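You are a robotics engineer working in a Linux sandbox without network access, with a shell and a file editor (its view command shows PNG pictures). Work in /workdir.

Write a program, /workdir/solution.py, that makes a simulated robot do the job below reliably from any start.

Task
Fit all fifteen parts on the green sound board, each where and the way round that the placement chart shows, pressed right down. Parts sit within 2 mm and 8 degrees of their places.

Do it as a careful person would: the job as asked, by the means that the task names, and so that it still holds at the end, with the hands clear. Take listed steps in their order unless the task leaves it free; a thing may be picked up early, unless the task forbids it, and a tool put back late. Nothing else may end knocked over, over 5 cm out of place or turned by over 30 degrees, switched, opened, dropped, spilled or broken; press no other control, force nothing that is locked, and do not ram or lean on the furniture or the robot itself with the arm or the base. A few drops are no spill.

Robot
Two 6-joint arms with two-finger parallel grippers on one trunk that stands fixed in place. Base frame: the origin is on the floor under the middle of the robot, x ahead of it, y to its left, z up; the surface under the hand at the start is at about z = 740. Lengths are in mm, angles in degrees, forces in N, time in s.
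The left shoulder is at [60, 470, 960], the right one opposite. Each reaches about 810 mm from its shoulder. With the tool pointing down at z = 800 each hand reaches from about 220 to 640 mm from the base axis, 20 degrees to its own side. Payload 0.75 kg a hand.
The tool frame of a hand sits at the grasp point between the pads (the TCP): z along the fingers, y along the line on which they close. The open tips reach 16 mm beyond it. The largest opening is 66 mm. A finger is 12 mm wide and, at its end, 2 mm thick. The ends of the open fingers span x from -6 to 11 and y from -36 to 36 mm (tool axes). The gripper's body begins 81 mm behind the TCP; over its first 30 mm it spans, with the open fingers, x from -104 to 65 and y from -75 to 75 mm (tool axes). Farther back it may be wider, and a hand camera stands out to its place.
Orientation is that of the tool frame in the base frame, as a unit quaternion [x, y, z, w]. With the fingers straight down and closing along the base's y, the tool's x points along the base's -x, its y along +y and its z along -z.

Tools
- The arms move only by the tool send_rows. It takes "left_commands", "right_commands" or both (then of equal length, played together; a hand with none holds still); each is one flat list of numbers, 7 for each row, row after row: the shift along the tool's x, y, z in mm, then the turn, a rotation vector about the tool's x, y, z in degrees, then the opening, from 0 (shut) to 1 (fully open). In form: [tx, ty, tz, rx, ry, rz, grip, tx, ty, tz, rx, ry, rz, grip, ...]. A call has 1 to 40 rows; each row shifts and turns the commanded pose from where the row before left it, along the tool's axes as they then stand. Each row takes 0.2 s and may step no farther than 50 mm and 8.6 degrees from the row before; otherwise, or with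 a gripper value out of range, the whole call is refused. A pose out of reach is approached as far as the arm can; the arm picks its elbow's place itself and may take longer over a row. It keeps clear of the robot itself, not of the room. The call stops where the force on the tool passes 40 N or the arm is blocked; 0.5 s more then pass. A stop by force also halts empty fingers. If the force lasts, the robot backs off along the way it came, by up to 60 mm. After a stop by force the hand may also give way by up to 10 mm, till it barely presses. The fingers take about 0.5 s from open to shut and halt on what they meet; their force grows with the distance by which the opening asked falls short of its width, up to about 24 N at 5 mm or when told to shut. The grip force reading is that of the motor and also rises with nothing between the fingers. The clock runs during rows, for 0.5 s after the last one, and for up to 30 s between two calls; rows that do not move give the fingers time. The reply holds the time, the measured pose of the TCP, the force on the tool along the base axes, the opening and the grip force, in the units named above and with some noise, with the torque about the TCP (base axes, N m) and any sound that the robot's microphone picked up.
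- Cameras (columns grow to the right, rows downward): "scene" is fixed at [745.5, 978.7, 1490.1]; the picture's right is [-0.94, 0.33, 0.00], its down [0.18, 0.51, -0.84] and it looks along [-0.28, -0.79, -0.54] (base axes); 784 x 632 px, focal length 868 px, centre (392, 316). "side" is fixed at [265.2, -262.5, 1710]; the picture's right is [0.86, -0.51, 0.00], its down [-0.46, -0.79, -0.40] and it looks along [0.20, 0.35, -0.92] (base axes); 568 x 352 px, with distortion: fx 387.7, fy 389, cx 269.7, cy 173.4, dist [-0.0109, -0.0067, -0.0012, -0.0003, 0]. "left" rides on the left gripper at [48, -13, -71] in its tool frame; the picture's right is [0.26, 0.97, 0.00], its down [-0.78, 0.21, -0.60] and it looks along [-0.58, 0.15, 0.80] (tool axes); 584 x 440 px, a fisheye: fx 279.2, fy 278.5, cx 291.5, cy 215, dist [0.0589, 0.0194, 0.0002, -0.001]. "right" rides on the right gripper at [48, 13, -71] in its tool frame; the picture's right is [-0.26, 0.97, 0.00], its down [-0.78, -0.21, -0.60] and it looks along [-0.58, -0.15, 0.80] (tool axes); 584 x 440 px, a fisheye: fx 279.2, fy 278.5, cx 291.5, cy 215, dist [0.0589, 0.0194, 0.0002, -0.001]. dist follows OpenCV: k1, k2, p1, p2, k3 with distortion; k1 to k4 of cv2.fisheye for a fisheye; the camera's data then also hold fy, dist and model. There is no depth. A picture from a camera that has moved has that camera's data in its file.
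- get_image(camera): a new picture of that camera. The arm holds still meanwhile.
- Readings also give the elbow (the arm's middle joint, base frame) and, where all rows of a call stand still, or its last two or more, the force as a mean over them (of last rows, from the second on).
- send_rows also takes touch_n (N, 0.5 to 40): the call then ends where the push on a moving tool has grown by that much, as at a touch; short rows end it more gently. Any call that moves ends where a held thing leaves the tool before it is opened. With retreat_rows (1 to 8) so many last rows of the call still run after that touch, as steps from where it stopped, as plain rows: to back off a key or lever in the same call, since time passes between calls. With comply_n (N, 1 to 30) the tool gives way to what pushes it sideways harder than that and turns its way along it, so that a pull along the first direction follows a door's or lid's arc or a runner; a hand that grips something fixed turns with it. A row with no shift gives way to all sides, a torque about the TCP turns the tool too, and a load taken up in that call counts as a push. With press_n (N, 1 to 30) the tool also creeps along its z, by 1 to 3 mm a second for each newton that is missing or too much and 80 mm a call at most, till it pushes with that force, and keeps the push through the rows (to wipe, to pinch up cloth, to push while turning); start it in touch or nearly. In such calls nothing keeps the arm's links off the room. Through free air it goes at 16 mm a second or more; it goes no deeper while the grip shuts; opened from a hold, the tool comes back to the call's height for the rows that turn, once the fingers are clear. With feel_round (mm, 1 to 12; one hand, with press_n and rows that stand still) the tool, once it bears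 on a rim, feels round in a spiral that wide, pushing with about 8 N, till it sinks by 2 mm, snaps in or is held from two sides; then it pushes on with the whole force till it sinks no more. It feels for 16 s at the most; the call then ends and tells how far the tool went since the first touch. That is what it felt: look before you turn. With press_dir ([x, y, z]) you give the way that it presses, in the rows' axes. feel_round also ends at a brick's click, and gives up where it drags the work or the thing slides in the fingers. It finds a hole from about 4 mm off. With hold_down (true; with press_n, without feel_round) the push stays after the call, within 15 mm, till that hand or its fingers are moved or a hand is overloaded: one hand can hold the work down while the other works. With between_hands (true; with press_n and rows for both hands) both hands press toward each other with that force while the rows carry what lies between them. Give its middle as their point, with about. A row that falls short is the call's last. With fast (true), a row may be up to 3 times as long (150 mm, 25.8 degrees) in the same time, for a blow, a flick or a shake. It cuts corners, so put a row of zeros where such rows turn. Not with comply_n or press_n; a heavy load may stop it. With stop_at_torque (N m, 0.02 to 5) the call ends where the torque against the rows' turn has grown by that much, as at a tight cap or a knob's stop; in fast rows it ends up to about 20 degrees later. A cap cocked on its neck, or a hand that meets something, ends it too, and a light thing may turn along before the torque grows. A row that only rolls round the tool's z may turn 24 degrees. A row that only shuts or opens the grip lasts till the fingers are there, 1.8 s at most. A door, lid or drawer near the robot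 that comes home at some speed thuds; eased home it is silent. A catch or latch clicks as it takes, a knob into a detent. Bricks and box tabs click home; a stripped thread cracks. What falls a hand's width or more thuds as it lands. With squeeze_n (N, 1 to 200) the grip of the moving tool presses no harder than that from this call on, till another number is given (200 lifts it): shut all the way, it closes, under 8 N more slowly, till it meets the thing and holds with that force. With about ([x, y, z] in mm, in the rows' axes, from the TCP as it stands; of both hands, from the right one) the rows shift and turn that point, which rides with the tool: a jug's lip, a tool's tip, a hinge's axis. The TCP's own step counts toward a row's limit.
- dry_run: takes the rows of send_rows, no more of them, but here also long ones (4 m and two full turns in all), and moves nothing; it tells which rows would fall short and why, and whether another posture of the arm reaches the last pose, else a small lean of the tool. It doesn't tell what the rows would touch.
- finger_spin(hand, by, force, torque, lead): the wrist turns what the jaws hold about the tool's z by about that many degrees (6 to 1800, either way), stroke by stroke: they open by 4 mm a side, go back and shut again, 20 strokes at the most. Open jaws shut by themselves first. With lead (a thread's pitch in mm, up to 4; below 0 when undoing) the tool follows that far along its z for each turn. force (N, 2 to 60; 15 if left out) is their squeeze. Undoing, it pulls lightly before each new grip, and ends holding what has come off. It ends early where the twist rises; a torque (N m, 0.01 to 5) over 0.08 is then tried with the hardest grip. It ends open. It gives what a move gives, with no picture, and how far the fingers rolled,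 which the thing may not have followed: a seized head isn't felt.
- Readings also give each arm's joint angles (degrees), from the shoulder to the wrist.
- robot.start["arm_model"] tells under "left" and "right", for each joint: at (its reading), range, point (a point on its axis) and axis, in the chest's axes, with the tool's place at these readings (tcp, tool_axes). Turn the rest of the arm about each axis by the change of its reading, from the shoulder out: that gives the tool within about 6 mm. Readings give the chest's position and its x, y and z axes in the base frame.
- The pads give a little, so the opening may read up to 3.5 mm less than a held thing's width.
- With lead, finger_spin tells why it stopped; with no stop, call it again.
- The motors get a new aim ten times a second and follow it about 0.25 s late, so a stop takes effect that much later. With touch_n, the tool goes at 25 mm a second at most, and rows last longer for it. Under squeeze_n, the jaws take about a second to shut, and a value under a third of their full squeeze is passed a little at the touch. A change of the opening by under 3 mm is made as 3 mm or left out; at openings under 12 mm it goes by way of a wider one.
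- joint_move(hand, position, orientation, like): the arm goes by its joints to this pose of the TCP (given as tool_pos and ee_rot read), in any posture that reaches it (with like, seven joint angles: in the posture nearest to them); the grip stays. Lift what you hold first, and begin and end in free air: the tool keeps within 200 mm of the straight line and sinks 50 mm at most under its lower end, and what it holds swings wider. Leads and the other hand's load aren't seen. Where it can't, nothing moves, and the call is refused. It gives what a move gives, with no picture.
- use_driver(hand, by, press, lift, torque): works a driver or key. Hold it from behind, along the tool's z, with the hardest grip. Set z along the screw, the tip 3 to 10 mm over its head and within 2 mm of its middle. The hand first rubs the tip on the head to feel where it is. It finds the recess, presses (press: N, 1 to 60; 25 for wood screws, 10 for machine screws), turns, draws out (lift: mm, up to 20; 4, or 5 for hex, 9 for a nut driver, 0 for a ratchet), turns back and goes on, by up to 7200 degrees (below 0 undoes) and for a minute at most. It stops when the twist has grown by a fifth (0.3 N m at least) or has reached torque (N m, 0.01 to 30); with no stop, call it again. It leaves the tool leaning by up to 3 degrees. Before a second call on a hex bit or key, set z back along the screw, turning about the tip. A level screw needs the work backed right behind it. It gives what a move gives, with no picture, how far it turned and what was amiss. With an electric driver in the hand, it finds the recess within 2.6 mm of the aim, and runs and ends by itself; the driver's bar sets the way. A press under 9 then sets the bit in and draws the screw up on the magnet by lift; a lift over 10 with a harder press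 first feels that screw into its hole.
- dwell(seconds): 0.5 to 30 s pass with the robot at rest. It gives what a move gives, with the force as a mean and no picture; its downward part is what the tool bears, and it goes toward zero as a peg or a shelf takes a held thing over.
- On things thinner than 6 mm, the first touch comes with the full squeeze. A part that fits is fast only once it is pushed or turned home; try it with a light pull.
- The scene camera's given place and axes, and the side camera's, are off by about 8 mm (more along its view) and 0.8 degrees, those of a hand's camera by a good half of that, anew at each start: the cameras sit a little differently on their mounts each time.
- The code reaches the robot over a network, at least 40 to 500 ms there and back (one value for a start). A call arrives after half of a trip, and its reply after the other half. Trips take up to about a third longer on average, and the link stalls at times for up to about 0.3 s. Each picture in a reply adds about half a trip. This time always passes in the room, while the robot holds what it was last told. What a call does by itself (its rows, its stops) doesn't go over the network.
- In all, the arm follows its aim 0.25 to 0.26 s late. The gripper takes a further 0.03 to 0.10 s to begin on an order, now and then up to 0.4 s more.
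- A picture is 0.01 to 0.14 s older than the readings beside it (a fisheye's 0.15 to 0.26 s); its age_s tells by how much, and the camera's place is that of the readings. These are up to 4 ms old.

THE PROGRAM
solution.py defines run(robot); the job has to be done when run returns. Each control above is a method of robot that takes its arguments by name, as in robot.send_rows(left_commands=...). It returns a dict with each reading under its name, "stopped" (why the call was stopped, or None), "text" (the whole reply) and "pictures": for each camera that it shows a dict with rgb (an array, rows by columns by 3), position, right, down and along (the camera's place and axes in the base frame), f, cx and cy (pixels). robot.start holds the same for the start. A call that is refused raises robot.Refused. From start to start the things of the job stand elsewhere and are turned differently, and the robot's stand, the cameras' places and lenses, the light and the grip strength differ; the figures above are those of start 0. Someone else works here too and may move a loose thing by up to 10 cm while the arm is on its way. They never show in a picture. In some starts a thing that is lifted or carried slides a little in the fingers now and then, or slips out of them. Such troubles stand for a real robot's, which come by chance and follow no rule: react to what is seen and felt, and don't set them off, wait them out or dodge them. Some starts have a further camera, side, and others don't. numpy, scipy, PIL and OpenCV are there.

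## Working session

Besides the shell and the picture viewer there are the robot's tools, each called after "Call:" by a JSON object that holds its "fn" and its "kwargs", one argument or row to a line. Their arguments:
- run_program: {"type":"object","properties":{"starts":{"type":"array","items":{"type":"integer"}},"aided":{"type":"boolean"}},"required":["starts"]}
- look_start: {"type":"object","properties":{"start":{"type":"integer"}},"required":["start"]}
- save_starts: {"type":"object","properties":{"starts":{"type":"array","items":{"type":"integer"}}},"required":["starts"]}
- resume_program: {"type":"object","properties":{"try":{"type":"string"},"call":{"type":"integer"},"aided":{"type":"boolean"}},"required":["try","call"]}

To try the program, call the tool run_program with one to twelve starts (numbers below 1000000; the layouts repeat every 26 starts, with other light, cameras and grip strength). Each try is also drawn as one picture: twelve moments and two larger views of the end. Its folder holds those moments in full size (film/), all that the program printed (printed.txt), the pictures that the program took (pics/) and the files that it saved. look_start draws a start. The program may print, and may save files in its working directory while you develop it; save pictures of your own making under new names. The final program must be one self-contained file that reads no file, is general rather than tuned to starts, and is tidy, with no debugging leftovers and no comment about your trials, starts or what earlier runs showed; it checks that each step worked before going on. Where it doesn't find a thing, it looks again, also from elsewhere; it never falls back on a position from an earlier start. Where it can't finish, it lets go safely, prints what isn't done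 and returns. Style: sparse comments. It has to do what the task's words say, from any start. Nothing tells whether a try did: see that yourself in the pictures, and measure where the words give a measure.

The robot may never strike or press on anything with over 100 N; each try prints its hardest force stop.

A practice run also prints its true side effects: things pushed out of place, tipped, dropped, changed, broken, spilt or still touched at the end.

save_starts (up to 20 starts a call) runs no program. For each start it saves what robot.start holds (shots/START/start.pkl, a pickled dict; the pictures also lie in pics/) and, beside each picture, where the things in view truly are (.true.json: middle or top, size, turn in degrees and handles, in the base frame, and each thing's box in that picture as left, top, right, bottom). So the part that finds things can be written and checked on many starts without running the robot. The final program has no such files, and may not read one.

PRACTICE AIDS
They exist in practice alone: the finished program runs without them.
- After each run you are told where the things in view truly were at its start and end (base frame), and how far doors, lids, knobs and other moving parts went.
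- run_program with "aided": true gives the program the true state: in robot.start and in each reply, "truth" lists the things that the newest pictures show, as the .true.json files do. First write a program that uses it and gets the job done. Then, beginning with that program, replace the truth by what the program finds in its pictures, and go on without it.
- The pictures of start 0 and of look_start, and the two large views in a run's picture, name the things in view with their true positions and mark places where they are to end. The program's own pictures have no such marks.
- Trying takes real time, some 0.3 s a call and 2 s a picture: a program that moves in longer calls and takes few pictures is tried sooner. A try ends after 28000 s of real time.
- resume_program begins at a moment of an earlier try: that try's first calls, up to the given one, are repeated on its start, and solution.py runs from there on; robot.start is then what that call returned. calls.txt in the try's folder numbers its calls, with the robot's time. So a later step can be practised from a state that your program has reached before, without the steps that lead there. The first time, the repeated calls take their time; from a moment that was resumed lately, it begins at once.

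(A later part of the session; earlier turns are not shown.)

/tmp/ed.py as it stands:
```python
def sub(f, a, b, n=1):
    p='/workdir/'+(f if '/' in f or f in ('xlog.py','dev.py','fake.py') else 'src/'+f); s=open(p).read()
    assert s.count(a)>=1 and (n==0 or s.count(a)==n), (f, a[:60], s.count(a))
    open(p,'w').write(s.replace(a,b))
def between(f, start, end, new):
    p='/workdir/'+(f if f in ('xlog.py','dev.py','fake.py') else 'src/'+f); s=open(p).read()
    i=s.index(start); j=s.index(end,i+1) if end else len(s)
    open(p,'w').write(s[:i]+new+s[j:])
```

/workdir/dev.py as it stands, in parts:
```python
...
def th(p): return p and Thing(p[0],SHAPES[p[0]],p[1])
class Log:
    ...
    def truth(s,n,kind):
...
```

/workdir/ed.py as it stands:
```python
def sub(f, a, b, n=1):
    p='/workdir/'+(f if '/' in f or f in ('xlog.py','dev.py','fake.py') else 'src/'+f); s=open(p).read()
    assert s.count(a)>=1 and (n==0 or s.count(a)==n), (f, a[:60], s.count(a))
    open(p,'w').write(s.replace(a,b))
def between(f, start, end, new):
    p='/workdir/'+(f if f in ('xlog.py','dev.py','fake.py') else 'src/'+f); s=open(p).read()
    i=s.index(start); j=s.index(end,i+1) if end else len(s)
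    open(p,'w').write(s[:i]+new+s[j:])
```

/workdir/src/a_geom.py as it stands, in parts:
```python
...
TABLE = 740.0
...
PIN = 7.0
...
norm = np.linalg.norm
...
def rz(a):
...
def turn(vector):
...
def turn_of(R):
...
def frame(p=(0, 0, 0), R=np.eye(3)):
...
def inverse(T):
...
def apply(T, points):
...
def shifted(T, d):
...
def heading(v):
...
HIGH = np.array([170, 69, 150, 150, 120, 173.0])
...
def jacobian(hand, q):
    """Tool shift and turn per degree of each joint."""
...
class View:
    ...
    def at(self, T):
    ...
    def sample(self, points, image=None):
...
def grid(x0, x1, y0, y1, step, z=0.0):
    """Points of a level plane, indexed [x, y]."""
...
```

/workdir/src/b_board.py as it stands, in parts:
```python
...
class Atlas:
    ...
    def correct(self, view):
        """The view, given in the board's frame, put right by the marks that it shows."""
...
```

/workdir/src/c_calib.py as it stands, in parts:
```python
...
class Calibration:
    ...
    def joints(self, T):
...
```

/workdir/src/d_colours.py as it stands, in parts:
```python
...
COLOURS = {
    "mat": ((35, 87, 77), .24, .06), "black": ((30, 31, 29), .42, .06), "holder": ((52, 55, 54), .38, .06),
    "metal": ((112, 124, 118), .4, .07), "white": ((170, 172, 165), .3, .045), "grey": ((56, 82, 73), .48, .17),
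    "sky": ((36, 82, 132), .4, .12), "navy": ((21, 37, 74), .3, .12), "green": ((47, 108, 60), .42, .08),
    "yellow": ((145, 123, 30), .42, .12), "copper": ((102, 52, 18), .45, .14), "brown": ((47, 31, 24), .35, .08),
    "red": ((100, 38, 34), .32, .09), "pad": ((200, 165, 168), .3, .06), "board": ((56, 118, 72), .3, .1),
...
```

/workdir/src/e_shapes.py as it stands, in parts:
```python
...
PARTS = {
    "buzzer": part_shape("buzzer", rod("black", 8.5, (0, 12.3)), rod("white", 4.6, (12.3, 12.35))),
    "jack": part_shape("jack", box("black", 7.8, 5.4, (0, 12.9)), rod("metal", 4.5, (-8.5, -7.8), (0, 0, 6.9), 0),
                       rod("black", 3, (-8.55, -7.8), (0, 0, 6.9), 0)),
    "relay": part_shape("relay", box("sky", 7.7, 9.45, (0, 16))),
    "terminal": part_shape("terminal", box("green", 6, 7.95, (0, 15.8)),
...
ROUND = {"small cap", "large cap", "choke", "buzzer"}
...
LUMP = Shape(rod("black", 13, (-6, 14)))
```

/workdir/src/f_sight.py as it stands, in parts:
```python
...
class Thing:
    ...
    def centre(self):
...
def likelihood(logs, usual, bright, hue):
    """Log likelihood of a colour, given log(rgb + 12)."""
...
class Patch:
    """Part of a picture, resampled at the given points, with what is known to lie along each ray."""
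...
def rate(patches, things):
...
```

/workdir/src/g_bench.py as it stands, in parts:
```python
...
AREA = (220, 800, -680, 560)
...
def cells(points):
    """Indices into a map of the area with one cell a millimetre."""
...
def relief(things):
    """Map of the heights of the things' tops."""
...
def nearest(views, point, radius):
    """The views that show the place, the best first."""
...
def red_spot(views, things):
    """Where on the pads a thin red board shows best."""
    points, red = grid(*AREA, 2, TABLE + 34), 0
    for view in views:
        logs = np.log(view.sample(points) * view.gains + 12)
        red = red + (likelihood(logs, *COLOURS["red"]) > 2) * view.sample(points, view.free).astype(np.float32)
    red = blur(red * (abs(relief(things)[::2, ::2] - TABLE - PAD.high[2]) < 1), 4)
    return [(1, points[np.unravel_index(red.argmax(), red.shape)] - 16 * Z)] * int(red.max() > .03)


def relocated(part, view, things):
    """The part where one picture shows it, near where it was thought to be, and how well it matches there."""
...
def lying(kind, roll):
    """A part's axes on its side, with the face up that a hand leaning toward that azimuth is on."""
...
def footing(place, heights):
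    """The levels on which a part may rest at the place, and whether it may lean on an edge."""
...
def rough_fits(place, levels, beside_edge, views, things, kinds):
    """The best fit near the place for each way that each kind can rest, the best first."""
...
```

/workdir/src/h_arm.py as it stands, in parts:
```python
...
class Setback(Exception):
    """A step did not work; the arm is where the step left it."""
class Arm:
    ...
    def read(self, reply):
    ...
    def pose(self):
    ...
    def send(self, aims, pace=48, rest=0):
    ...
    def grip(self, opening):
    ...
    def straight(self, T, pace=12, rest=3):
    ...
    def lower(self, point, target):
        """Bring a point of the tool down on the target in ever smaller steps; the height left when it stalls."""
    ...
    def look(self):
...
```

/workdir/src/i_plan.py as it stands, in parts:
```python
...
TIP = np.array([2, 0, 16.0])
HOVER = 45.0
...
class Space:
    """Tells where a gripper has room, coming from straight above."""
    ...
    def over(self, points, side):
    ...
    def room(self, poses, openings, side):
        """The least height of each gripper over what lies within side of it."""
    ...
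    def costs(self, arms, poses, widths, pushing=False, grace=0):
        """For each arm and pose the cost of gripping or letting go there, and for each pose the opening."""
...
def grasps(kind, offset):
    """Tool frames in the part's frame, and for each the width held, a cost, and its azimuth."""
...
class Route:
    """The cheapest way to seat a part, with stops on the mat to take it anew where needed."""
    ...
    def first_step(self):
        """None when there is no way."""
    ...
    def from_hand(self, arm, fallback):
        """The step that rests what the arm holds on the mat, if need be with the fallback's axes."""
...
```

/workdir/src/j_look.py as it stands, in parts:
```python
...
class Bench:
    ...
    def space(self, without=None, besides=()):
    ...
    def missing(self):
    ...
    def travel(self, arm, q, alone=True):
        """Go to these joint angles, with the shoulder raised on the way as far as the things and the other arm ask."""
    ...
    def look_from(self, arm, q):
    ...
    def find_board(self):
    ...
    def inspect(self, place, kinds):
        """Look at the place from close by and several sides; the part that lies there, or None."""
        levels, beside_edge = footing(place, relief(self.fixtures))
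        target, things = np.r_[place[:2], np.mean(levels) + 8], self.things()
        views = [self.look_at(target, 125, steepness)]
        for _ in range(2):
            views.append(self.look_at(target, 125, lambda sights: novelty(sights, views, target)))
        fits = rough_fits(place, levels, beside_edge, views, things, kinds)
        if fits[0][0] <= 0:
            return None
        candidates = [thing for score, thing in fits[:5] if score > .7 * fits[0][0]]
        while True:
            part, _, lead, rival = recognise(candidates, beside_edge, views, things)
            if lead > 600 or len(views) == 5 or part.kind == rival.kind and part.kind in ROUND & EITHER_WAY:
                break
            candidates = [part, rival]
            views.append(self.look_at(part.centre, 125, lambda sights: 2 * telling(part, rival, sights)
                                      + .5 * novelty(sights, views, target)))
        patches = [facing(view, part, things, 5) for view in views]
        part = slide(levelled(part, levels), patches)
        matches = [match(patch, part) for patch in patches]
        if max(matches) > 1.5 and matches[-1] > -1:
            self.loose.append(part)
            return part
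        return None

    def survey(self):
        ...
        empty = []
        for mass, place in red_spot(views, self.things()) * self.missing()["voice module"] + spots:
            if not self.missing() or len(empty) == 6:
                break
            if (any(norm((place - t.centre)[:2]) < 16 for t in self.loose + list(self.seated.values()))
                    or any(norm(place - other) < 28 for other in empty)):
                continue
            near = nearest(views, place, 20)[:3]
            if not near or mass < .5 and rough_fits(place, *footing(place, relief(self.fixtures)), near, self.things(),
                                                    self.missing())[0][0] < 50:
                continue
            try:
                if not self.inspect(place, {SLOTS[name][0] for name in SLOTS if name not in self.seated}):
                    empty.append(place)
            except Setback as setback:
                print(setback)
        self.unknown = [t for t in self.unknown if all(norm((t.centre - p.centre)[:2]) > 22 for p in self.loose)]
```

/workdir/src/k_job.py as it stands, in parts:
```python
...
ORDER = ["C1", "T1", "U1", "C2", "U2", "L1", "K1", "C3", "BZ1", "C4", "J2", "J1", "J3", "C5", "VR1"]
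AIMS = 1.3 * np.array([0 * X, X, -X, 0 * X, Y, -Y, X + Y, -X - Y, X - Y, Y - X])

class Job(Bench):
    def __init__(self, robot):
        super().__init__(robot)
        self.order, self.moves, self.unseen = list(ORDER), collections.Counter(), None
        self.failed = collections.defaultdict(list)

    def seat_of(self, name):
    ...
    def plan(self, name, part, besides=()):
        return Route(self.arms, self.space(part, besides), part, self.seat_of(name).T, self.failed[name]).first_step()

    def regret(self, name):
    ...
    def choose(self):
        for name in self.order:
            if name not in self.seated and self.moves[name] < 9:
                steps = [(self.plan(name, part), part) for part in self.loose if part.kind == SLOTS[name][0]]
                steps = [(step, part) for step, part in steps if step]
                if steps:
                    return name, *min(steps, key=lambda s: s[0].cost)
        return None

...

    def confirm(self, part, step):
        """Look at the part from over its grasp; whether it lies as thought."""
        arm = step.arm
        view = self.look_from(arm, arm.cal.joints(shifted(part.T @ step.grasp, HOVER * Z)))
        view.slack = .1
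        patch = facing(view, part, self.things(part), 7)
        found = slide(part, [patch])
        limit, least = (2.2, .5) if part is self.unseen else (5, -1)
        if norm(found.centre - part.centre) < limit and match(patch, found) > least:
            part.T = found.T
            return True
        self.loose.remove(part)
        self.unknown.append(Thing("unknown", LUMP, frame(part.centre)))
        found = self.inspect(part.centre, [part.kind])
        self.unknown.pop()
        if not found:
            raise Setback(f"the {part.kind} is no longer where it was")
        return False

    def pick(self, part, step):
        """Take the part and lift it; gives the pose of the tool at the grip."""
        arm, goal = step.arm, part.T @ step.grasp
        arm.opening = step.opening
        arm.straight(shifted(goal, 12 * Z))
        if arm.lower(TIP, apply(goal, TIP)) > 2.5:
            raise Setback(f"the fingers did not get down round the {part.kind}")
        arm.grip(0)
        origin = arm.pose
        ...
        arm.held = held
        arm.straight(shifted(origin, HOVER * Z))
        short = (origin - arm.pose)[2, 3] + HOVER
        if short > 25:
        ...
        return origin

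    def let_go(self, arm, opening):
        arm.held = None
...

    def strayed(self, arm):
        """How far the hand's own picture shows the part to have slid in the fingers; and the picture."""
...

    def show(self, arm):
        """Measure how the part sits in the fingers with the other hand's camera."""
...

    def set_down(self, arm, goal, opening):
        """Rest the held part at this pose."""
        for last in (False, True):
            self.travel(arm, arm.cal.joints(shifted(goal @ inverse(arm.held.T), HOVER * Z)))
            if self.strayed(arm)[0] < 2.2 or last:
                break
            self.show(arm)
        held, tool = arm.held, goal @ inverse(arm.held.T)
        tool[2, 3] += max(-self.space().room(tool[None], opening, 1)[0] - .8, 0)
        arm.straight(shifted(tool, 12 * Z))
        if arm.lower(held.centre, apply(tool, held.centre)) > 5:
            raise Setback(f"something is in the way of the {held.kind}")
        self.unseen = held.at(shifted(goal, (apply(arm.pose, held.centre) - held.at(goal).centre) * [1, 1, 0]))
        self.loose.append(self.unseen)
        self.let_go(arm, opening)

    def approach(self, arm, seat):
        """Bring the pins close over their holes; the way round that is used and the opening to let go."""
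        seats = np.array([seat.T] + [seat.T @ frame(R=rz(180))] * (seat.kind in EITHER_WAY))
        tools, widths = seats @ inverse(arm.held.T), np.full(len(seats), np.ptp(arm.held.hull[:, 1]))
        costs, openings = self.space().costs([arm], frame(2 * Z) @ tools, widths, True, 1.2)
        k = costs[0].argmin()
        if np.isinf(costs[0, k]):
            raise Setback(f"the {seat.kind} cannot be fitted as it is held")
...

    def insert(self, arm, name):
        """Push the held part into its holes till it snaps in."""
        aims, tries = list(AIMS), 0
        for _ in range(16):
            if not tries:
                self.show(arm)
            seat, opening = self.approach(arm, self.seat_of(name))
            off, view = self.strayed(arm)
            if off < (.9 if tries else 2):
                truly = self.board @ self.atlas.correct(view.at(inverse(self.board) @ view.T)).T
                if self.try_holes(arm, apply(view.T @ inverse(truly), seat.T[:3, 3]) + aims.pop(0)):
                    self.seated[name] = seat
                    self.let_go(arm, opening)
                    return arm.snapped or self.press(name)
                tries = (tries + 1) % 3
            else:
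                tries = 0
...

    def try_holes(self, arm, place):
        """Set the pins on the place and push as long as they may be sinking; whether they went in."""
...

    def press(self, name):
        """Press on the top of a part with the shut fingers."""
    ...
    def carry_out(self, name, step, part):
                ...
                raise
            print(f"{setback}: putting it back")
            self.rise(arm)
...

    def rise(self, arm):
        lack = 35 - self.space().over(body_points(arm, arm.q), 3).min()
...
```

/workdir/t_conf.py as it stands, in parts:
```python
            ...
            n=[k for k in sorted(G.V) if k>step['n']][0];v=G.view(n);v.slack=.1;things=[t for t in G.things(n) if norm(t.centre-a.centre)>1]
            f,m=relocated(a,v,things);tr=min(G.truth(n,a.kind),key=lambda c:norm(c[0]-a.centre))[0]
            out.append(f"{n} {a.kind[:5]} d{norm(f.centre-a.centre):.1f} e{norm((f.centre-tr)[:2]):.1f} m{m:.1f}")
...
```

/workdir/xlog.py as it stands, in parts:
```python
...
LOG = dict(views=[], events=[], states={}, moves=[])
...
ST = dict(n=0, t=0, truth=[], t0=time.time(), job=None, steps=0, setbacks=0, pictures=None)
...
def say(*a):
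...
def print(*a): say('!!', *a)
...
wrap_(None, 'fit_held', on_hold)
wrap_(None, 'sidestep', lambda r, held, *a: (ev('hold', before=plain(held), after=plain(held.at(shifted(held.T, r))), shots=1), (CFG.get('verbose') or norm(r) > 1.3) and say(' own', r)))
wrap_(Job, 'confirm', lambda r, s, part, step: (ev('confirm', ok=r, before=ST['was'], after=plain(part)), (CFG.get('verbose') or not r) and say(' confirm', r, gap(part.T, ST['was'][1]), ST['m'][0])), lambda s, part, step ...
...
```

```bash
cd /workdir && sed -i "s#p='/workdir/'+(f if f in#p='/workdir/'+(f if '/' in f or f in#" ed.py && python - <<'E'
exec(open('/workdir/ed.py').read())
K,G='src/k_job.py','src/g_bench.py'
between(K,'    def confirm(self','    def pick(self','''    def confirm(self, part, step):
        """Look at the part from over its grasp; whether it lies as thought."""
        arm, fresh, self.fresh = step.arm, self.fresh, None
        view = self.look_from(arm, arm.cal.joints(shifted(part.T @ step.grasp, HOVER * Z)))
        view.slack = .1
        found, quality = relocated(part, view, self.things(part))
        near = norm(found.centre - part.centre) < (2.5 if part.kind in ROUND else 5)
        if near and quality > 1.8 or part is fresh:
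            part.T = found.T if near else part.T
            return True
        self.loose.remove(part)
        self.unknown.append(Thing("unknown", LUMP, frame(part.centre)))
        self.fresh = self.inspect(found.centre if quality > 1.8 else part.centre, [part.kind])
        self.unknown.pop()
        if not self.fresh:
            raise Setback(f"the {part.kind} is no longer where it was")
        return False

''')
between(K,'    def strayed(self','    def show(self','')
between(K,'    def set_down(self','    def approach(self','''    def set_down(self, arm, goal, opening):
        """Rest the held part at this pose."""
        held, tool = arm.held, goal @ inverse(arm.held.T)
        tool[2, 3] += max(-self.space().room(tool[None], opening, 1)[0] - .8, 0)
        self.travel(arm, arm.cal.joints(shifted(tool, HOVER * Z)))
        arm.straight(shifted(tool, 12 * Z))
        if arm.lower(held.centre, apply(tool, held.centre)) > 7:
            raise Setback(f"something is in the way of the {held.kind}")
        self.loose.append(held.at(shifted(goal, (apply(arm.pose, held.centre) - held.at(goal).centre) * [1, 1, 0])))
        self.let_go(arm, opening)

    def lay_aside(self, arm, name, origin):
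        """Rest the held part on the mat, if possible so that it can be taken better."""
        self.rise(arm)
        held = arm.held
        part = held.at(frame(R=lying(held.kind, round(heading(held.T[1, :3])) + 90)))
        route = Route(self.arms, self.space(), part, self.seat_of(name).T)
        step = route.spots and route.from_hand(arm, (origin @ held.T)[:3, :3])
        if not step or np.isinf(step.cost):
            raise Setback(f"there is no place to rest the {held.kind}")
        self.set_down(arm, step.goal, step.release)

''')
between(K,'    def insert(self','    def try_holes(self','''    def insert(self, arm, name):
        """Push the held part into its holes till it snaps in."""
        for number, aim in enumerate(AIMS):
            if number % 3 == 0:
                self.show(arm)
            seat, opening = self.approach(arm, self.seat_of(name))
            view = arm.look()
            truly = self.board @ self.atlas.correct(view.at(inverse(self.board) @ view.T)).T
            if self.try_holes(arm, apply(view.T @ inverse(truly), seat.T[:3, 3]) + aim):
                self.seated[name] = seat
                self.let_go(arm, opening)
                return arm.snapped or self.press(name)
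            arm.straight(shifted(arm.pose, 36 * Z))
        raise Setback(f"the pins of {name} did not find their holes")

''')
between(K,'''            print(f"{setback}: putting it back")''','    def rise(self','''            print(f"{setback}: laying it aside")
            self.lay_aside(arm, name, origin)

''')
sub(K,'self.order, self.moves, self.unseen =','self.order, self.moves, self.fresh =')
sub(K,'self.moves[name] < 9','self.moves[name] < 14')
sub(K,'AIMS = 1.3 * np.array([0 * X, X, -X, 0 * X, Y, -Y, X + Y, -X - Y, X - Y, Y - X])','AIMS = 1.3 * np.array([0 * X, X, -X, 0 * X, Y, -Y, 0 * X, X + Y, -X - Y, 0 * X, X - Y, Y - X])')
s=open('xlog.py').read();s='\n'.join(l for l in s.split('\n') if "'sidestep'" not in l);open('xlog.py','w').write(s)
sub(G,'''    points, red = grid(*AREA, 2, TABLE + 34), 0
    for view in views:
        logs = np.log(view.sample(points) * view.gains + 12)
        red = red + (likelihood(logs, *COLOURS["red"]) > 2) * view.sample(points, view.free).astype(np.float32)
''','''    points, red = grid(*AREA, 2, TABLE + 34), 0
    for view in views:
        logs = np.log(view.sample(points) * view.gains + 12)
        steep = (view.T[2, 3] - points[..., 2]) / norm(view.T[:3, 3] - points, axis=-1)
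        red = red + (likelihood(logs, *COLOURS["red"]) > 2) * view.sample(points, view.free) * steep ** 6
''')
sub(G,'red.max() > .03','red.max() > .005')
sub('t_conf.py'.join(['./','']),"tr=min(G.truth(n,a.kind),key","tr=min(G.truth(n,a.kind)+[(0*Z,)],key")
E
export OMP_NUM_THREADS=1; python t_conf.py 030_start6 030_start21 030_start17 030_start3; python - <<'E'
exec(open('dev.py').read())
ims=[]
for s in (6,3,17,8,2,21,25):
    G=Log(f'030_start{s}');ns=sorted(G.V);k=[i for i,n in enumerate(ns) if G.V[n]['things']][0];sv=ns[k:k+8]
    views=[G.view(n) for n in sv]
    p=[c for n in sv for c,t in G.truth(n,'voice module')]
    things=[t for t in G.things(ns[k+9]) if t.kind in('holder','pad')]
    print(s,[(q-p[0]).round(1) for m,q in red_spot(views,things)],p[-1]-p[0],[t.centre.round() for t in things])
E
```

```text
030_start6 166 buzze d0.9 e1.3 m4.3; 192 buzze d1.8 e0.6 m4.4; 234 ampli d0.2 e0.5 m5.3; 258 ampli d1.6 e1.7 m3.5; 280 ampli d0.8 e1.1 m3.1; 323 termi d0.9 e0.9 m4.4; 347 termi d1.0 e311.5 m3.1; 376 termi d0.0 e0.5 m1.6; 575 termi d1.3 e0.7 m2.3; 661 jack d1.0 e0.5 m3.5; 697 small d0.4 e0.9 m2.4; 731 small d3.4 e0.3 m2.1
030_start21 195 voice d0.6 e0.6 m0.3; 248 ampli d1.3 e1.2 m5.0; 279 ampli d8.3 e0.3 m5.3; 309 ampli d7.4 e0.3 m4.4; 330 ampli d0.9 e1.0 m2.9; 357 ampli d0.7 e0.3 m3.7; 401 termi d0.9 e0.4 m4.5; 426 termi d0.8 e0.2 m4.1; 446 termi d0.4 e0.3 m3.4; 645 termi d1.2 e0.5 m4.0; 682 jack d0.1 e0.5 m3.7
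030_start17 178 ampli d0.8 e2.2 m5.5; 200 ampli d2.5 e1.8 m2.3; 226 ampli d0.9 e1.0 m3.5; 269 termi d0.7 e0.1 m5.4; 297 termi d0.6 e0.8 m1.9; 324 termi d1.5 e0.9 m2.6; 521 termi d0.2 e0.9 m4.5; 557 jack d1.3 e0.4 m4.1; 599 small d0.9 e0.5 m3.5
030_start3 192 film  d0.4 e0.4 m3.0; 236 film  d0.2 e0.6 m1.0; 266 film  d0.4 e0.4 m-1.8; 274 film  d1.1 e0.4 m-1.4; 282 film  d0.6 e0.4 m-1.9; 290 film  d0.8 e0.5 m-1.9; 298 film  d0.7 e0.3 m-2.1; 306 film  d1.3 e0.4 m-1.8; 314 film  d0.7 e0.3 m-2.2; 322 voice d0.7 e0.8 m0.6; 355 ampli d0.3 e0.1 m5.5; 383 ampli d0.7 e1.0 m3.7; 407 ampli d1.2 e0.6 m4.0; 438 termi d0.4 e1.3 m4.2; 466 termi d0.4 e0.3 m4.6; 488 termi d0.9 e0.3 m1.4; 515 termi d0.7 e0.5 m3.3; 558 jack d0.8 e1.1 m5.9; 580 jack d0.5 e1.5 m4.7; 649 small d0.4 e0.8 m5.8; 674 small d1.3 e1.9 m1.6
6 [array([ 3.8,  3.4, -4. ])] [0. 0. 0.] [array([ 526., -126.,  748.]), array([526.,  64., 746.]), array([ 525., -317.,  746.])]
3 [array([ 0.4, -5.2, -4. ])] [0. 0. 0.] [array([519., -19., 748.]), array([518., 172., 746.]), array([ 525., -207.,  746.])]
17 [array([ 2.2,  3.9, -4. ])] [0. 0. 0.] [array([ 518., -113.,  748.]), array([518.,  78., 746.]), array([ 517., -304.,  746.])]
8 [array([-1.2, -6. , -4. ])] [0. 0. 0.] [array([520., -14., 748.]), array([548., 172., 746.]), array([ 453., -206.,  746.])]
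2 [array([ 0.4,  7.4, -4. ])] [0. 0. 0.] [array([525., -11., 748.]), array([ 576., -184.,  746.]), array([524., 180., 746.])]
21 [array([ 1.4, -3. , -4. ])] [0. 0. 0.] [array([521., -22., 748.]), array([539., 187., 746.]), array([ 519., -213.,  746.])]
25 [array([13.5, -0.5, -4. ])] [0. 0. 0.] [array([524., -10., 748.]), array([514., 180., 746.]), array([ 534., -200.,  746.])]
```

```bash
cd /workdir && python - <<'E'
exec(open('/workdir/ed.py').read())
K,G,J='src/k_job.py','src/g_bench.py','src/j_look.py'
sub(K,'quality > 1.8','quality > 1.2',2)
sub(G,'return [(1, points','return [(.4, points')
between(J,'            if not near or mass < .5','            try:','''            if not near:
                continue
            if mass < .5:
                score, guess = rough_fits(place, *footing(place, relief(self.fixtures)), near, self.things(),
                                          self.missing())[0]
                if score < 50:
                    continue
                place = guess.centre
''')
E
export OMP_NUM_THREADS=1; python - <<'E'
exec(open('dev.py').read())
for s in (6,3,17,8,2,21,25):
    G=Log(f'030_start{s}');ns=sorted(G.V);k=[i for i,n in enumerate(ns) if G.V[n]['things']][0];sv=ns[k:k+8]
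    views=[G.view(n) for n in sv]
    p=[c for n in sv for c,t in G.truth(n,'voice module')]
    things=[t for t in G.things(ns[k+9]) if t.kind in('holder','pad')]
    q=red_spot(views,things)[0][1];t0=time.time()
    sc,g=rough_fits(q,*footing(q,relief(things)),nearest(views,q,20)[:3],things,['voice module'])[0]
    print(s,round(sc),(g.centre-p[0]).round(1),g.T[2,2].round(1),round(time.time()-t0,1))
E
cat > x9.py <<'E'

KIND={'amplifier module':'amplifier','audio transformer':'transformer','buzzer':'buzzer','choke coil':'choke','film capacitor':'film cap','large capacitor':'large cap','power jack':'jack','relay':'relay','small capacitor':'small cap','terminal block':'terminal','voice module':'voice module','volume control':'volume'}
def work(j):
    T0=j.arms[0].robot.start['truth']
    j.find_board(); j.clutter=np.maximum(relief([])+22,j.clutter*(j.clutter>900))
    nominal=min([(522,-20),(522,-120)],key=lambda b:norm(j.board[:2,3]-b));off=j.board[:3,3]-np.r_[nominal,754]
    ts=[t for t in T0+ST['truth'] if t['name'] in KIND and t['name']!='voice module' and t['centre'][2]>754]
    t=max(ts,key=lambda t:abs(t['centre'][1]-nominal[1]));onpad=abs(t['centre'][1]-nominal[1])>110
    kind=KIND[t['name']];R=rz(t['yaw']+90)
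    part=Thing(kind,PARTS[kind],frame(np.array(t['centre'])+off-R@PARTS[kind].middle,R));j.loose.append(part)
    j.clutter[cells(grid(-80,80,-80,80,.7)+part.centre)]=752
    frames,widths,fees,az=grasps(kind,0)
    cost,op=j.space(part).costs(j.arms,part.T@frames,widths,True);cost=cost+fees+.03*widths+.1*(frames[:,:3,:3]@TIP+frames[:,:3,3])[:,2]
    a,g=np.unravel_index(cost.argmin(),cost.shape);arm=j.arms[a];goal=part.T@frames[g]
    say(kind,onpad,arm.hand,cost.min(),'lean',np.degrees(np.arccos(-goal[2,2])),'tip',apply(frames[g],TIP),'az',az[g])
    v=j.look_from(arm,arm.cal.joints(shifted(goal,HOVER*Z)));v.slack=.1
    part.T=relocated(part,v,j.things(part))[0].T;goal=part.T@frames[g]
    foot=part.T[:3,3].copy()
    def tr():
        arm.look();return [(np.array(u['centre'])-t['centre'],u['yaw']-t['yaw'],u['tilt']) for u in ST['truth'] if u['name']==t['name'] and norm(np.array(u['centre'])-t['centre'])<90]+[('pad',u['centre'],u['yaw'],u['tilt']) for u in ST['truth'] if 'tray' in u['name'] and norm(np.array(u['centre'])-t['centre'])<130 and onpad]
    def act(T,F,lead,pace=15):
        q=arm.cal.joints(T)
        if np.isnan(q).any(): return say('nan')
        give=np.degrees(np.degrees(F@jacobian(arm.hand,q)[:3])/1000/arm.STIFFNESS)
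        arm.send([np.minimum(q+lead+give,HIGH+1)],pace=pace,rest=2)
    if onpad:
        arm.opening=op[g]+2;arm.straight(shifted(goal,14*Z));arm.lower(TIP,apply(goal,TIP));arm.grip(0)
        origin=arm.pose;lead=arm.aim-arm.q;say('gripped',arm.width,tr());axis=np.cross(goal[:3,1],Z);axis/=norm(axis)
        try:
            for amp in (5,10,15,20,25):
                for sgn in (1,-1):
                    act(frame(foot+(2+amp*.22)*Z)@frame(R=turn(sgn*amp*axis))@frame(-foot)@origin,0*Z,lead)
                    d=arm.pose@inverse(origin);say(amp*sgn,apply(d,foot)-foot,round(float(turn_of(d[:3,:3])@axis),1),arm.width,LOG['moves'][-1][4],tr())
            act(shifted(origin,8*Z),0*Z,lead);say('end',tr())
        except Setback as e: say(str(e)[:90],tr())
        arm.grip(op[g]+6);arm.straight(shifted(arm.pose,45*Z));say(tr());raise Stop
    goal=shifted(goal,(part.shape.high[2]-4-apply(frames[g],TIP)[2])*Z)
    for sgn in (1,-1):
        try:
            arm.opening=op[g]+2;arm.straight(shifted(goal,14*Z));arm.lower(TIP,apply(goal,TIP));arm.grip(0)
            origin=arm.pose;lead=arm.aim-arm.q;say('gripped',arm.width,tr())
            for F in (6,12,17,22,26,30,34):
                act(origin,sgn*F*goal[:3,1],lead,6);say(sgn*F,arm.pose[:3,3]-origin[:3,3],arm.width,LOG['moves'][-1][4],tr())
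            act(origin,0*Z,lead)
        except Setback as e: say(str(e)[:90],tr())
        arm.grip(op[g]+6);arm.straight(shifted(arm.pose,25*Z))
    raise Stop
Job.work=work
E
python build.py "dict(steps=40,setbacks=7)" x9.py && python -c "import solution"
```

```text
6 -812 [-0.7  0.4 -0. ] 1.0 0.3
3 66 [-1.1  0.8 -0. ] 1.0 0.2
17 173 [-0.8 -0.6 -0. ] 1.0 0.2
8 -436 [-1.2 -1.5 -0. ] 1.0 0.1
2 1452 [ 0.4 -1.6 -0. ] 1.0 0.3
21 316 [-0.1  0.  -0. ] 1.0 0.2
25 1439 [12.  4. -0.] 1.0 0.2
```

Call:
{"fn": "run_program", "kwargs": {
  "starts": [8,23,25,16],
  "aided": true
}}

```text
start 8: the program ran to its end; ended at 179 s after 77 calls; force stops 0; side effects: none; picture: runs/032_start8/film.png
truly, at the start (base frame, mm): buzzer middle [361.0, 196.0, 749.0], turned -13.0 degrees; power jack middle [344.0, 8.0, 745.0], turned 103.0 degrees; relay middle [366.0, 292.0, 748.0], turned -146.0 degrees; terminal block middle [583.0, 192.0, 757.0], turned 8.0 degrees; terminal block middle [701.0, 232.0, 746.0], turned -128.0 degrees; film capacitor middle [388.0, -330.0, 744.0], turned 116.0 degrees; choke coil middle [381.0, -131.0, 747.0], turned 8.0 degrees; volume control middle [417.0, 213.0, 747.0], turned -2.0 degrees; audio transformer middle [417.0, 33.0, 749.0], turned -45.0 degrees; small capacitor middle [375.0, 93.0, 746.0], turned 48.0 degrees; small capacitor middle [354.0, -212.0, 746.0], turned 145.0 degrees; voice module middle [515.0, -250.0, 762.0], turned -102.0 degrees; large capacitor middle [403.0, -48.0, 749.0], turned 138.0 degrees; large capacitor middle [399.0, 152.0, 749.0], turned -10.0 degrees; amplifier module middle [635.0, -55.0, 747.0], turned -147.0 degrees; pink parts tray middle [550.0, 165.0, 746.0], turned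 -103.0 degrees
truly, at the end (base frame, mm): buzzer middle [361.0, 196.0, 749.0], turned -13.0 degrees; power jack middle [344.0, 8.0, 745.0], turned 103.0 degrees; relay middle [366.0, 292.0, 748.0], turned -146.0 degrees; terminal block middle [579.0, 189.0, 759.0], turned 7.0 degrees; terminal block middle [701.0, 232.0, 746.0], turned -128.0 degrees; film capacitor middle [388.0, -330.0, 744.0], turned 116.0 degrees; choke coil middle [381.0, -131.0, 747.0], turned 8.0 degrees; volume control middle [417.0, 213.0, 747.0], turned -2.0 degrees; audio transformer middle [417.0, 33.0, 749.0], turned -45.0 degrees; small capacitor middle [375.0, 93.0, 746.0], turned 48.0 degrees; small capacitor middle [354.0, -212.0, 746.0], turned 145.0 degrees; voice module middle [515.0, -250.0, 762.0], turned -102.0 degrees; large capacitor middle [403.0, -48.0, 749.0], turned 138.0 degrees; large capacitor middle [399.0, 152.0, 749.0], turned -10.0 degrees; amplifier module middle [635.0, -55.0, 747.0], turned -147.0 degrees; pink parts tray middle [546.0, 163.0, 746.0], turned -103.0 degrees
seated 0 steps 0 setbacks 0 4 min

start 23: the program ran to its end; ended at 201 s after 75 calls; force stops 0; side effects: none; picture: runs/032_start23/film.png
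truly, at the start (base frame, mm): buzzer middle [609.0, -75.0, 749.0], turned 62.0 degrees; power jack middle [414.0, -344.0, 745.0], turned -117.0 degrees; relay middle [349.0, 18.0, 748.0], turned 88.0 degrees; terminal block middle [324.0, 59.0, 746.0], turned -85.0 degrees; terminal block middle [349.0, -63.0, 746.0], turned 115.0 degrees; film capacitor middle [541.0, -166.0, 758.0], turned 64.0 degrees; choke coil middle [491.0, -322.0, 747.0], turned 82.0 degrees; volume control middle [285.0, 216.0, 747.0], turned 132.0 degrees; audio transformer middle [648.0, -147.0, 749.0], turned -103.0 degrees; small capacitor middle [663.0, 146.0, 746.0], turned 60.0 degrees; small capacitor middle [344.0, -129.0, 746.0], turned -62.0 degrees; voice module middle [588.0, -235.0, 762.0], turned -90.0 degrees; large capacitor middle [622.0, 297.0, 749.0], turned 151.0 degrees; large capacitor middle [397.0, 13.0, 749.0], turned -37.0 degrees; amplifier module middle [619.0, -288.0, 747.0], turned 99.0 degrees; pink parts tray middle [522.0, 170.0, 746.0], turned -90.0 degrees
truly, at the end (base frame, mm): buzzer middle [609.0, -75.0, 749.0], turned 62.0 degrees; power jack middle [414.0, -344.0, 745.0], turned -117.0 degrees; relay middle [349.0, 18.0, 748.0], turned 88.0 degrees; terminal block middle [324.0, 59.0, 746.0], turned -85.0 degrees; terminal block middle [349.0, -63.0, 746.0], turned 115.0 degrees; film capacitor middle [542.0, -168.0, 757.0], turned 57.0 degrees; choke coil middle [491.0, -322.0, 747.0], turned 82.0 degrees; volume control middle [285.0, 216.0, 747.0], turned 132.0 degrees; audio transformer middle [648.0, -147.0, 749.0], turned -103.0 degrees; small capacitor middle [663.0, 146.0, 746.0], turned 60.0 degrees; small capacitor middle [344.0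, -129.0, 746.0], turned -62.0 degrees; voice module middle [576.0, -248.0, 762.0], turned -100.0 degrees; large capacitor middle [622.0, 297.0, 749.0], turned 151.0 degrees; large capacitor middle [397.0, 13.0, 749.0], turned -37.0 degrees; amplifier module middle [619.0, -288.0, 747.0], turned 99.0 degrees; white parts tray middle [516.0, -212.0, 746.0], turned -100.0 degrees
seated 0 steps 0 setbacks 0 4 min

start 25: the program ran to its end; ended at 177 s after 82 calls; force stops 0; side effects: none; picture: runs/032_start25/film.png
truly, at the start (base frame, mm): buzzer middle [419.0, 50.0, 749.0], turned -93.0 degrees; power jack middle [677.0, -217.0, 745.0], turned 43.0 degrees; relay middle [626.0, -9.0, 748.0], turned -28.0 degrees; terminal block middle [578.0, 245.0, 746.0], turned -4.0 degrees; terminal block middle [636.0, 106.0, 746.0], turned 27.0 degrees; film capacitor middle [456.0, -236.0, 758.0], turned 107.0 degrees; choke coil middle [385.0, -189.0, 747.0], turned -138.0 degrees; volume control middle [481.0, 325.0, 747.0], turned -129.0 degrees; audio transformer middle [293.0, -68.0, 749.0], turned 156.0 degrees; small capacitor middle [367.0, 123.0, 746.0], turned -102.0 degrees; small capacitor middle [585.0, 66.0, 760.0], turned -90.0 degrees; voice module middle [588.0, -235.0, 762.0], turned -90.0 degrees; large capacitor middle [576.0, 290.0, 749.0], turned -171.0 degrees; large capacitor middle [360.0, 2.0, 749.0], turned 105.0 degrees; amplifier module middle [305.0, -192.0, 747.0], turned -159.0 degrees; white parts tray middle [522.0, -210.0, 746.0], turned -90.0 degrees
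truly, at the end (base frame, mm): buzzer middle [419.0, 50.0, 749.0], turned -93.0 degrees; power jack middle [677.0, -217.0, 745.0], turned 43.0 degrees; relay middle [626.0, -9.0, 748.0], turned -28.0 degrees; terminal block middle [578.0, 245.0, 746.0], turned -4.0 degrees; terminal block middle [636.0, 106.0, 746.0], turned 27.0 degrees; film capacitor middle [453.0, -243.0, 758.0], turned 107.0 degrees; choke coil middle [385.0, -189.0, 747.0], turned -138.0 degrees; volume control middle [481.0, 325.0, 747.0], turned -129.0 degrees; audio transformer middle [293.0, -68.0, 749.0], turned 156.0 degrees; small capacitor middle [367.0, 123.0, 746.0], turned -102.0 degrees; small capacitor middle [585.0, 66.0, 760.0], turned -90.0 degrees; voice module middle [586.0, -245.0, 762.0], turned -91.0 degrees; large capacitor middle [576.0, 290.0, 749.0], turned -171.0 degrees; large capacitor middle [360.0, 2.0, 749.0], turned 105.0 degrees; amplifier module middle [305.0, -192.0, 747.0], turned -159.0 degrees; white parts tray middle [520.0, -219.0, 746.0], turned -91.0 degrees
seated 0 steps 0 setbacks 0 4 min

start 16: the program ran to its end; ended at 171 s after 70 calls; force stops 1, the hardest at 40 N; side effects: none; picture: runs/032_start16/film.png
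truly, at the start (base frame, mm): buzzer middle [539.0, 305.0, 749.0], turned -172.0 degrees; power jack middle [397.0, -181.0, 745.0], turned -148.0 degrees; relay middle [629.0, -30.0, 748.0], turned -52.0 degrees; terminal block middle [409.0, 297.0, 746.0], turned -128.0 degrees; terminal block middle [385.0, -53.0, 746.0], turned 57.0 degrees; film capacitor middle [471.0, -74.0, 758.0], turned 74.0 degrees; choke coil middle [625.0, -184.0, 747.0], turned -86.0 degrees; volume control middle [347.0, 146.0, 747.0], turned 101.0 degrees; audio transformer middle [603.0, -137.0, 749.0], turned 33.0 degrees; small capacitor middle [409.0, 64.0, 746.0], turned -21.0 degrees; small capacitor middle [707.0, -282.0, 746.0], turned 136.0 degrees; voice module middle [588.0, -235.0, 762.0], turned -90.0 degrees; large capacitor middle [390.0, 23.0, 749.0], turned -163.0 degrees; large capacitor middle [573.0, -296.0, 749.0], turned -43.0 degrees; amplifier module middle [441.0, -315.0, 747.0], turned 120.0 degrees; minus key middle [456.0, 400.0, 755.0], turned -109.0 degrees
truly, at the end (base frame, mm): buzzer middle [539.0, 305.0, 749.0], turned -172.0 degrees; power jack middle [397.0, -181.0, 745.0], turned -148.0 degrees; relay middle [629.0, -30.0, 748.0], turned -52.0 degrees; terminal block middle [409.0, 297.0, 746.0], turned -128.0 degrees; terminal block middle [385.0, -53.0, 746.0], turned 57.0 degrees; film capacitor middle [471.0, -72.0, 758.0], turned 74.0 degrees; choke coil middle [625.0, -184.0, 747.0], turned -86.0 degrees; volume control middle [347.0, 146.0, 747.0], turned 101.0 degrees; audio transformer middle [603.0, -137.0, 749.0], turned 33.0 degrees; small capacitor middle [409.0, 64.0, 746.0], turned -21.0 degrees; small capacitor middle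 [707.0, -282.0, 746.0], turned 136.0 degrees; voice module middle [588.0, -235.0, 762.0], turned -90.0 degrees; large capacitor middle [390.0, 23.0, 749.0], turned -163.0 degrees; large capacitor middle [573.0, -296.0, 749.0], turned -43.0 degrees; amplifier module middle [441.0, -315.0, 747.0], turned 120.0 degrees; white parts tray middle [522.0, -210.0, 746.0], turned -90.0 degrees
seated 0 steps 0 setbacks 0 3 min
```

```bash
cd /workdir && for s in 8 23 25 16; do echo == $s; sed -e 's/array//g; s/np.float64//g; s/  */ /g' runs/032_start$s/log.txt | grep -v " cal \| lower" | cut -c1-200; done
```

```text
== 8
[39 2m] terminal True left 0.8833154377964976 lean 22.000000000000014 tip [-0. -0.6 4.1] az 270
[52 3m] gripped 10.8 [(([0., 0., 0.]), 0.0, 0), ('pad', [550.0, 165.0, 746.0], -103.0, 0)]
[54 3m] 5 [-0.1 0.1 -0.3] 4.6 10.8 [7.0, -4.3, 2.9] [(([0., 0., 0.]), 0.0, 3), ('pad', [550.0, 165.0, 746.0], -103.0, 0)]
[56 3m] -5 [-2.3 1. 2.1] -4.5 10.8 [-6.4, 4.8, 0.7] [(([-2., 0., 2.]), 1.0, 4), ('pad', [548.0, 166.0, 748.0], -101.0, 1)]
[58 3m] 10 [-1.5 0.6 -0.9] 9.5 11.3 [2.5, -1.6, 4.7] [(([-2., 2., 0.]), 0.0, 6), ('pad', [548.0, 166.0, 746.0], -101.0, 0)]
[60 3m] -10 [-0.1 0.5 4. ] -9.1 11.3 [-5.3, 4.2, 2.0] [(([-1., -1., 5.]), 0.0, 7), ('pad', [550.0, 165.0, 750.0], -102.0, 2)]
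[62 3m] 15 [0.5 2.2 1. ] 14.4 11.3 [4.8, -2.4, 2.9] [(([0., 3., 2.]), 0.0, 11), ('pad', [550.0, 167.0, 753.0], -102.0, 8)]
[64 3m] -15 [ 0.1 -2.4 7.3] -14.2 11.3 [-6.0, 5.5, 1.8] [(([ 0., -4., 9.]), -1.0, 11), ('pad', [550.0, 163.0, 751.0], -102.0, 6)]
[66 3m] 20 [2.8 1. 3.3] 19.8 11.0 [10.5, -5.4, 0.7] [(([2., 3., 5.]), -1.0, 17), ('pad', [551.0, 166.0, 759.0], -102.0, 16)]
[68 3m] -20 [-0.1 -7.1 10.5] -18.8 11.5 [-6.5, 5.9, 3.0] [(([ -1., -10., 12.]), -2.0, 15), ('pad', [549.0, 159.0, 753.0], -103.0, 8)]
[70 3m] 25 [ 1.2 -1.9 3.7] 25.1 11.0 [10.4, -4.1, -0.1] [(([0., 1., 5.]), -2.0, 22), ('pad', [549.0, 164.0, 760.0], -103.0, 17)]
[72 4m] -25 [ -2.6 -10. 10.5] -23.8 11.5 [-7.0, 6.6, 3.8] [(([ -3., -13., 11.]), -2.0, 20), ('pad', [547.0, 156.0, 752.0], -103.0, 7)]
[74 4m] end [(([-4., -3., 2.]), -1.0, 5), ('pad', [546.0, 163.0, 746.0], -103.0, 1)]
[77 4m] [(([-4., -3., 2.]), -1.0, 4), ('pad', [546.0, 163.0, 746.0], -103.0, 0)]
[77 4m] stopped early
[77 4m] end; seated 0
== 23
[38 3m] film cap True right 0.7768154377964975 lean 22.000000000000014 tip [-0. -0.6 4.1] az 270
[50 3m] gripped 7.8 [(([0., 0., 0.]), 0.0, 0), ('pad', [522.0, -210.0, 746.0], -90.0, 0)]
[52 3m] 5 [ 0.7 0.2 -0.4] 4.3 7.8 [4.5, 2.8, 3.1] [(([ 0., 1., -1.]), 0.0, 2), ('pad', [522.0, -210.0, 746.0], -90.0, 0)]
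[54 3m] -5 [-0.5 1.3 3.2] -4.3 7.8 [-8.9, -4.1, 2.8] [(([0., 1., 3.]), 0.0, 4), ('pad', [521.0, -209.0, 750.0], -90.0, 3)]
[56 3m] 10 [ 1.8 1. -0.9] 9.6 8.7 [7.5, 4.7, 1.0] [(([ 0., 1., -1.]), 0.0, 3), ('pad', [522.0, -209.0, 746.0], -90.0, 0)]
[58 3m] -10 [ 2. -0.9 6. ] -9.0 8.1 [-8.0, -4.4, 3.0] [(([ 2., -2., 6.]), 0.0, 7), ('pad', [522.0, -211.0, 755.0], -92.0, 6)]
[60 3m] 15 [ 2.3 -1.2 -1.6] 14.4 9.6 [8.7, 4.3, 0.7] [(([ 0., 0., -1.]), 1.0, 4), ('pad', [521.0, -211.0, 746.0], -92.0, 0)]
[62 3m] -15 [ 3.9 -2.6 7.3] -13.7 8.7 [-7.8, -4.3, 3.2] [(([ 4., -4., 9.]), -1.0, 10), ('pad', [521.0, -212.0, 758.0], -95.0, 8)]
[64 3m] 20 [ 4.6 -3.7 0.7] 19.5 10.8 [7.3, 4.4, 1.3] [(([ 1., -2., 1.]), 2.0, 3), ('pad', [520.0, -211.0, 748.0], -95.0, 1)]
[66 4m] -20 [ 4.4 -4.8 7.7] -19.1 9.3 [-9.3, -5.6, 3.5] [(([ 5., -7., 10.]), -3.0, 11), ('pad', [520.0, -214.0, 758.0], -98.0, 8)]
[68 4m] 25 [ 5.6 -5.4 3.1] 25.0 12.0 [9.4, 4.6, -0.2] [(([ 1., -4., 3.]), 3.0, 6), ('pad', [519.0, -212.0, 749.0], -98.0, 2)]
[70 4m] -25 [ 5.3 -5.2 9.1] -24.0 10.2 [-12.1, -5.5, 4.0] [(([ 6., -9., 11.]), -5.0, 13), ('pad', [520.0, -214.0, 758.0], -100.0, 8)]
[72 4m] end [(([ 0., -5., 1.]), -2.0, 7), ('pad', [516.0, -211.0, 746.0], -100.0, 0)]
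[75 4m] [(([ 1., -2., -1.]), -7.0, 6), ('pad', [516.0, -212.0, 746.0], -100.0, 0)]
[75 4m] stopped early
[75 4m] end; seated 0
== 25
[39 2m] film cap True right 0.7768154377964975 lean 22.000000000000014 tip [0. 0.6 4.1] az 90
[57 3m] gripped 7.9 [(([ 0., 0., -1.]), 0.0, 0), ('pad', [522.0, -210.0, 746.0], -90.0, 0)]
[59 3m] 5 [-0.6 -0.1 4.6] 4.3 7.9 [-5.9, -4.3, 1.0] [(([0., 0., 4.]), 0.0, 2), ('pad', [521.0, -210.0, 749.0], -90.0, 2)]
[61 3m] -5 [-0.3 -0.6 -0.4] -4.4 8.3 [5.2, 5.9, 2.0] [(([-1., -1., -1.]), 0.0, 1), ('pad', [521.0, -211.0, 746.0], -90.0, 0)]
[63 3m] 10 [-0.2 -2.7 5.4] 9.1 8.6 [-6.7, -6.0, 2.2] [(([ 0., -2., 5.]), 1.0, 3), ('pad', [522.0, -212.0, 749.0], -90.0, 2)]
[65 3m] -10 [ 0.8 -3.1 0.2] -9.1 8.6 [5.0, 4.0, 0.0] [(([-1., -3., 1.]), 0.0, 4), ('pad', [522.0, -214.0, 752.0], -91.0, 4)]
[67 3m] 15 [ 2.7 -2. 7.5] 13.4 9.4 [-7.2, -5.8, 2.5] [(([ 4., -2., 8.]), 0.0, 4), ('pad', [526.0, -213.0, 751.0], -91.0, 3)]
[69 3m] -15 [ 3.1 -4.3 2.4] -14.9 8.6 [6.3, 5.1, 0.8] [(([ 1., -5., 4.]), -2.0, 11), ('pad', [525.0, -217.0, 762.0], -92.0, 10)]
[71 3m] 20 [ 6.7 -3.4 9.6] 18.0 10.1 [-5.5, -6.2, 3.0] [(([ 8., -3., 10.]), 1.0, 5), ('pad', [529.0, -214.0, 752.0], -90.0, 4)]
[73 3m] -20 [ 5. -4.7 5. ] -19.9 8.3 [6.0, 4.4, 1.8] [(([ 2., -6., 6.]), -3.0, 18), ('pad', [526.0, -218.0, 772.0], -92.0, 17)]
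[75 3m] 25 [ 8.3 -7. 11. ] 22.6 11.2 [-5.3, -7.8, 3.8] [(([10., -7., 10.]), 0.0, 7), ('pad', [532.0, -219.0, 752.0], -91.0, 4)]
[77 4m] -25 [ 8. -8.3 7.2] -25.0 8.3 [6.9, 1.8, 1.7] [(([ 5., -11., 8.]), -3.0, 24), ('pad', [527.0, -222.0, 781.0], -91.0, 23)]
[79 4m] end [(([-3., -5., 8.]), 0.0, 9), ('pad', [520.0, -218.0, 751.0], -91.0, 6)]
[82 4m] [(([-3., -7., 0.]), 0.0, 3), ('pad', [520.0, -219.0, 746.0], -91.0, 0)]
[82 4m] stopped early
[82 4m] end; seated 0
== 16
[39 2m] film cap False right 0.7768154377964975 lean 22.000000000000014 tip [-0. -0.6 4.1] az 270
[50 3m] gripped 9.0 [(([0., 0., 0.]), 0.0, 0)]
[52 3m] 6 [-0.1 -0.6 -4.7] 8.7 [-7.0, 7.6, -2.5] [(([0., 0., 0.]), 0.0, 0)]
[54 3m] the right arm stopped: stopped in row 10 (right hand): the arm was blocked; the commanded [(([0., 1., 0.]), 0.0, 0)]
[64 3m] gripped 9.0 [(([0., 1., 0.]), 1.0, 0)]
[66 3m] -6 [-1. -3.2 -2.3] 9.0 [22.4, 6.4, -7.8] [(([0., 2., 0.]), 1.0, 0)]
[68 3m] the right arm stopped: stopped in row 8 (right hand): the force on the tool passed its lim [(([0., 2., 0.]), 0.0, 0)]
[70 3m] stopped early
[70 3m] end; seated 0
```

```bash
cd /workdir
python - <<'E'
exec(open('/workdir/ed.py').read())
K,G,J='src/k_job.py','src/g_bench.py','src/j_look.py'
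sub(G,'return [(.4, points','return [(1, points')
between(J,'            if not near:\n','            try:','''            if not near or mass < .5 and rough_fits(place, *footing(place, relief(self.fixtures)), near, self.things(),
                                                    self.missing())[0][0] < 50:
                continue
''')
sub(J,'''        fits = rough_fits(place, levels, beside_edge, views, things, kinds)
''','''        fits = rough_fits(place, levels, beside_edge, views, things, kinds)
        if abs(fits[0][1].centre - place)[:2].max() > 10:
            fits = rough_fits(fits[0][1].centre, levels, beside_edge, views, things, kinds)
''')
between(K,'''        arm.straight(shifted(origin, HOVER * Z))
        short''','    def let_go','''        if part.T[2, 2] > .9 and part.T[2, 3] > TABLE + 10 and not self.unplug(arm, part, origin):
            arm.straight(origin)
            self.let_go(arm, step.opening)
            raise Setback(f"the {part.kind} is stuck")
        self.loose.remove(part)
        arm.straight(shifted(origin, HOVER * Z))
        return origin

    def unplug(self, arm, part, origin):
        """Pull gently at a part that stands in a pad or in the board; whether it came out."""
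        self.pulls.append(part.centre)
        arm.straight(shifted(origin, 18 * Z))
        view, lift = arm.look(), arm.pose @ inverse(origin)
        under = min(self.fixtures, key=lambda thing: norm(thing.centre - part.centre))
        patch = Patch(view, under.centre + grid(-140, 140, -140, 140, 2), [])
        stays, follows = rate([patch], [under, under.at(lift @ under.T)])
        return (arm.pose - origin)[2, 3] > 9 and (under.kind != "pad" or follows < stays)

''')
sub(K,'        self.failed = collections.defaultdict(list)','        self.failed, self.pulls = collections.defaultdict(list), []')
sub(K,'''        return Route(self.arms, self.space(part, besides), part, self.seat_of(name).T, self.failed[name]).first_step()
''','''        seat, others = self.seat_of(name), [other for other in self.loose if other is not part]
        stuck = sum(norm(place - part.centre) < 15 for place in self.pulls) > 2
        if stuck or Space(relief(others)).over(seat.hull, 1).min() < -PIN - 1:
            return None
        return Route(self.arms, self.space(part, besides), part, seat.T, self.failed[name]).first_step()
''')
E
export OMP_NUM_THREADS=1; python - <<'E'
exec(open('dev.py').read())
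for s,n in ((2,177),(21,195),(3,322),(8,181),(25,237)):
    G=Log(f'030_start{s}');n=min(k for k in G.V if k>=n);v=G.view(n);st=[x for x in G.E if x['what']=='step' and x['n']<n][-1];part=th(st['part'])
    under=min([t for t in G.things(n) if t.kind=='pad'],key=lambda t:norm(t.centre-part.centre))
    patch=Patch(v,under.centre+grid(-140,140,-140,140,2),[])
    print(s,part.kind,rate([patch],[under.at(shifted(under.T,d*Z)) for d in (-18,-9,0,9,18)]).round())
E
cat t_fake.py | head -30
```

```text
2 voice module [112947. 119974. 122194. 116281. 105523.]
21 voice module [100863. 110904. 121502. 103399.  67120.]
3 voice module [183113. 203426. 223825. 202678. 169542.]
8 terminal [233904. 260052. 290998. 268299. 231483.]
25 film cap [ 84040.  93139. 104041.  87031.  56845.]
import sys;sys.argv=['x'];__name__='x';exec(open('/workdir/fake.py').read())
robot=Fake(2,{2:'slide',4:'drop'});j=Job(robot);j.board=robot.B;j.fixtures=robot.fixed[:3];j.loose=[p.at(p.T) for p in robot.parts];j.clutter=layout(2)[3]
j.atlas=Atlas.__new__(Atlas);j.atlas.marks,j.atlas.patterns=pickle.load(open('/workdir/runs/024_start2/log.pkl','rb'))['marks']
j.find_board=lambda:0;j.regret=lambda n:0;sv=j.survey;j.surveys=2;j.order=['C1','T1','J2']
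j.work();print(j.seated.keys())
```

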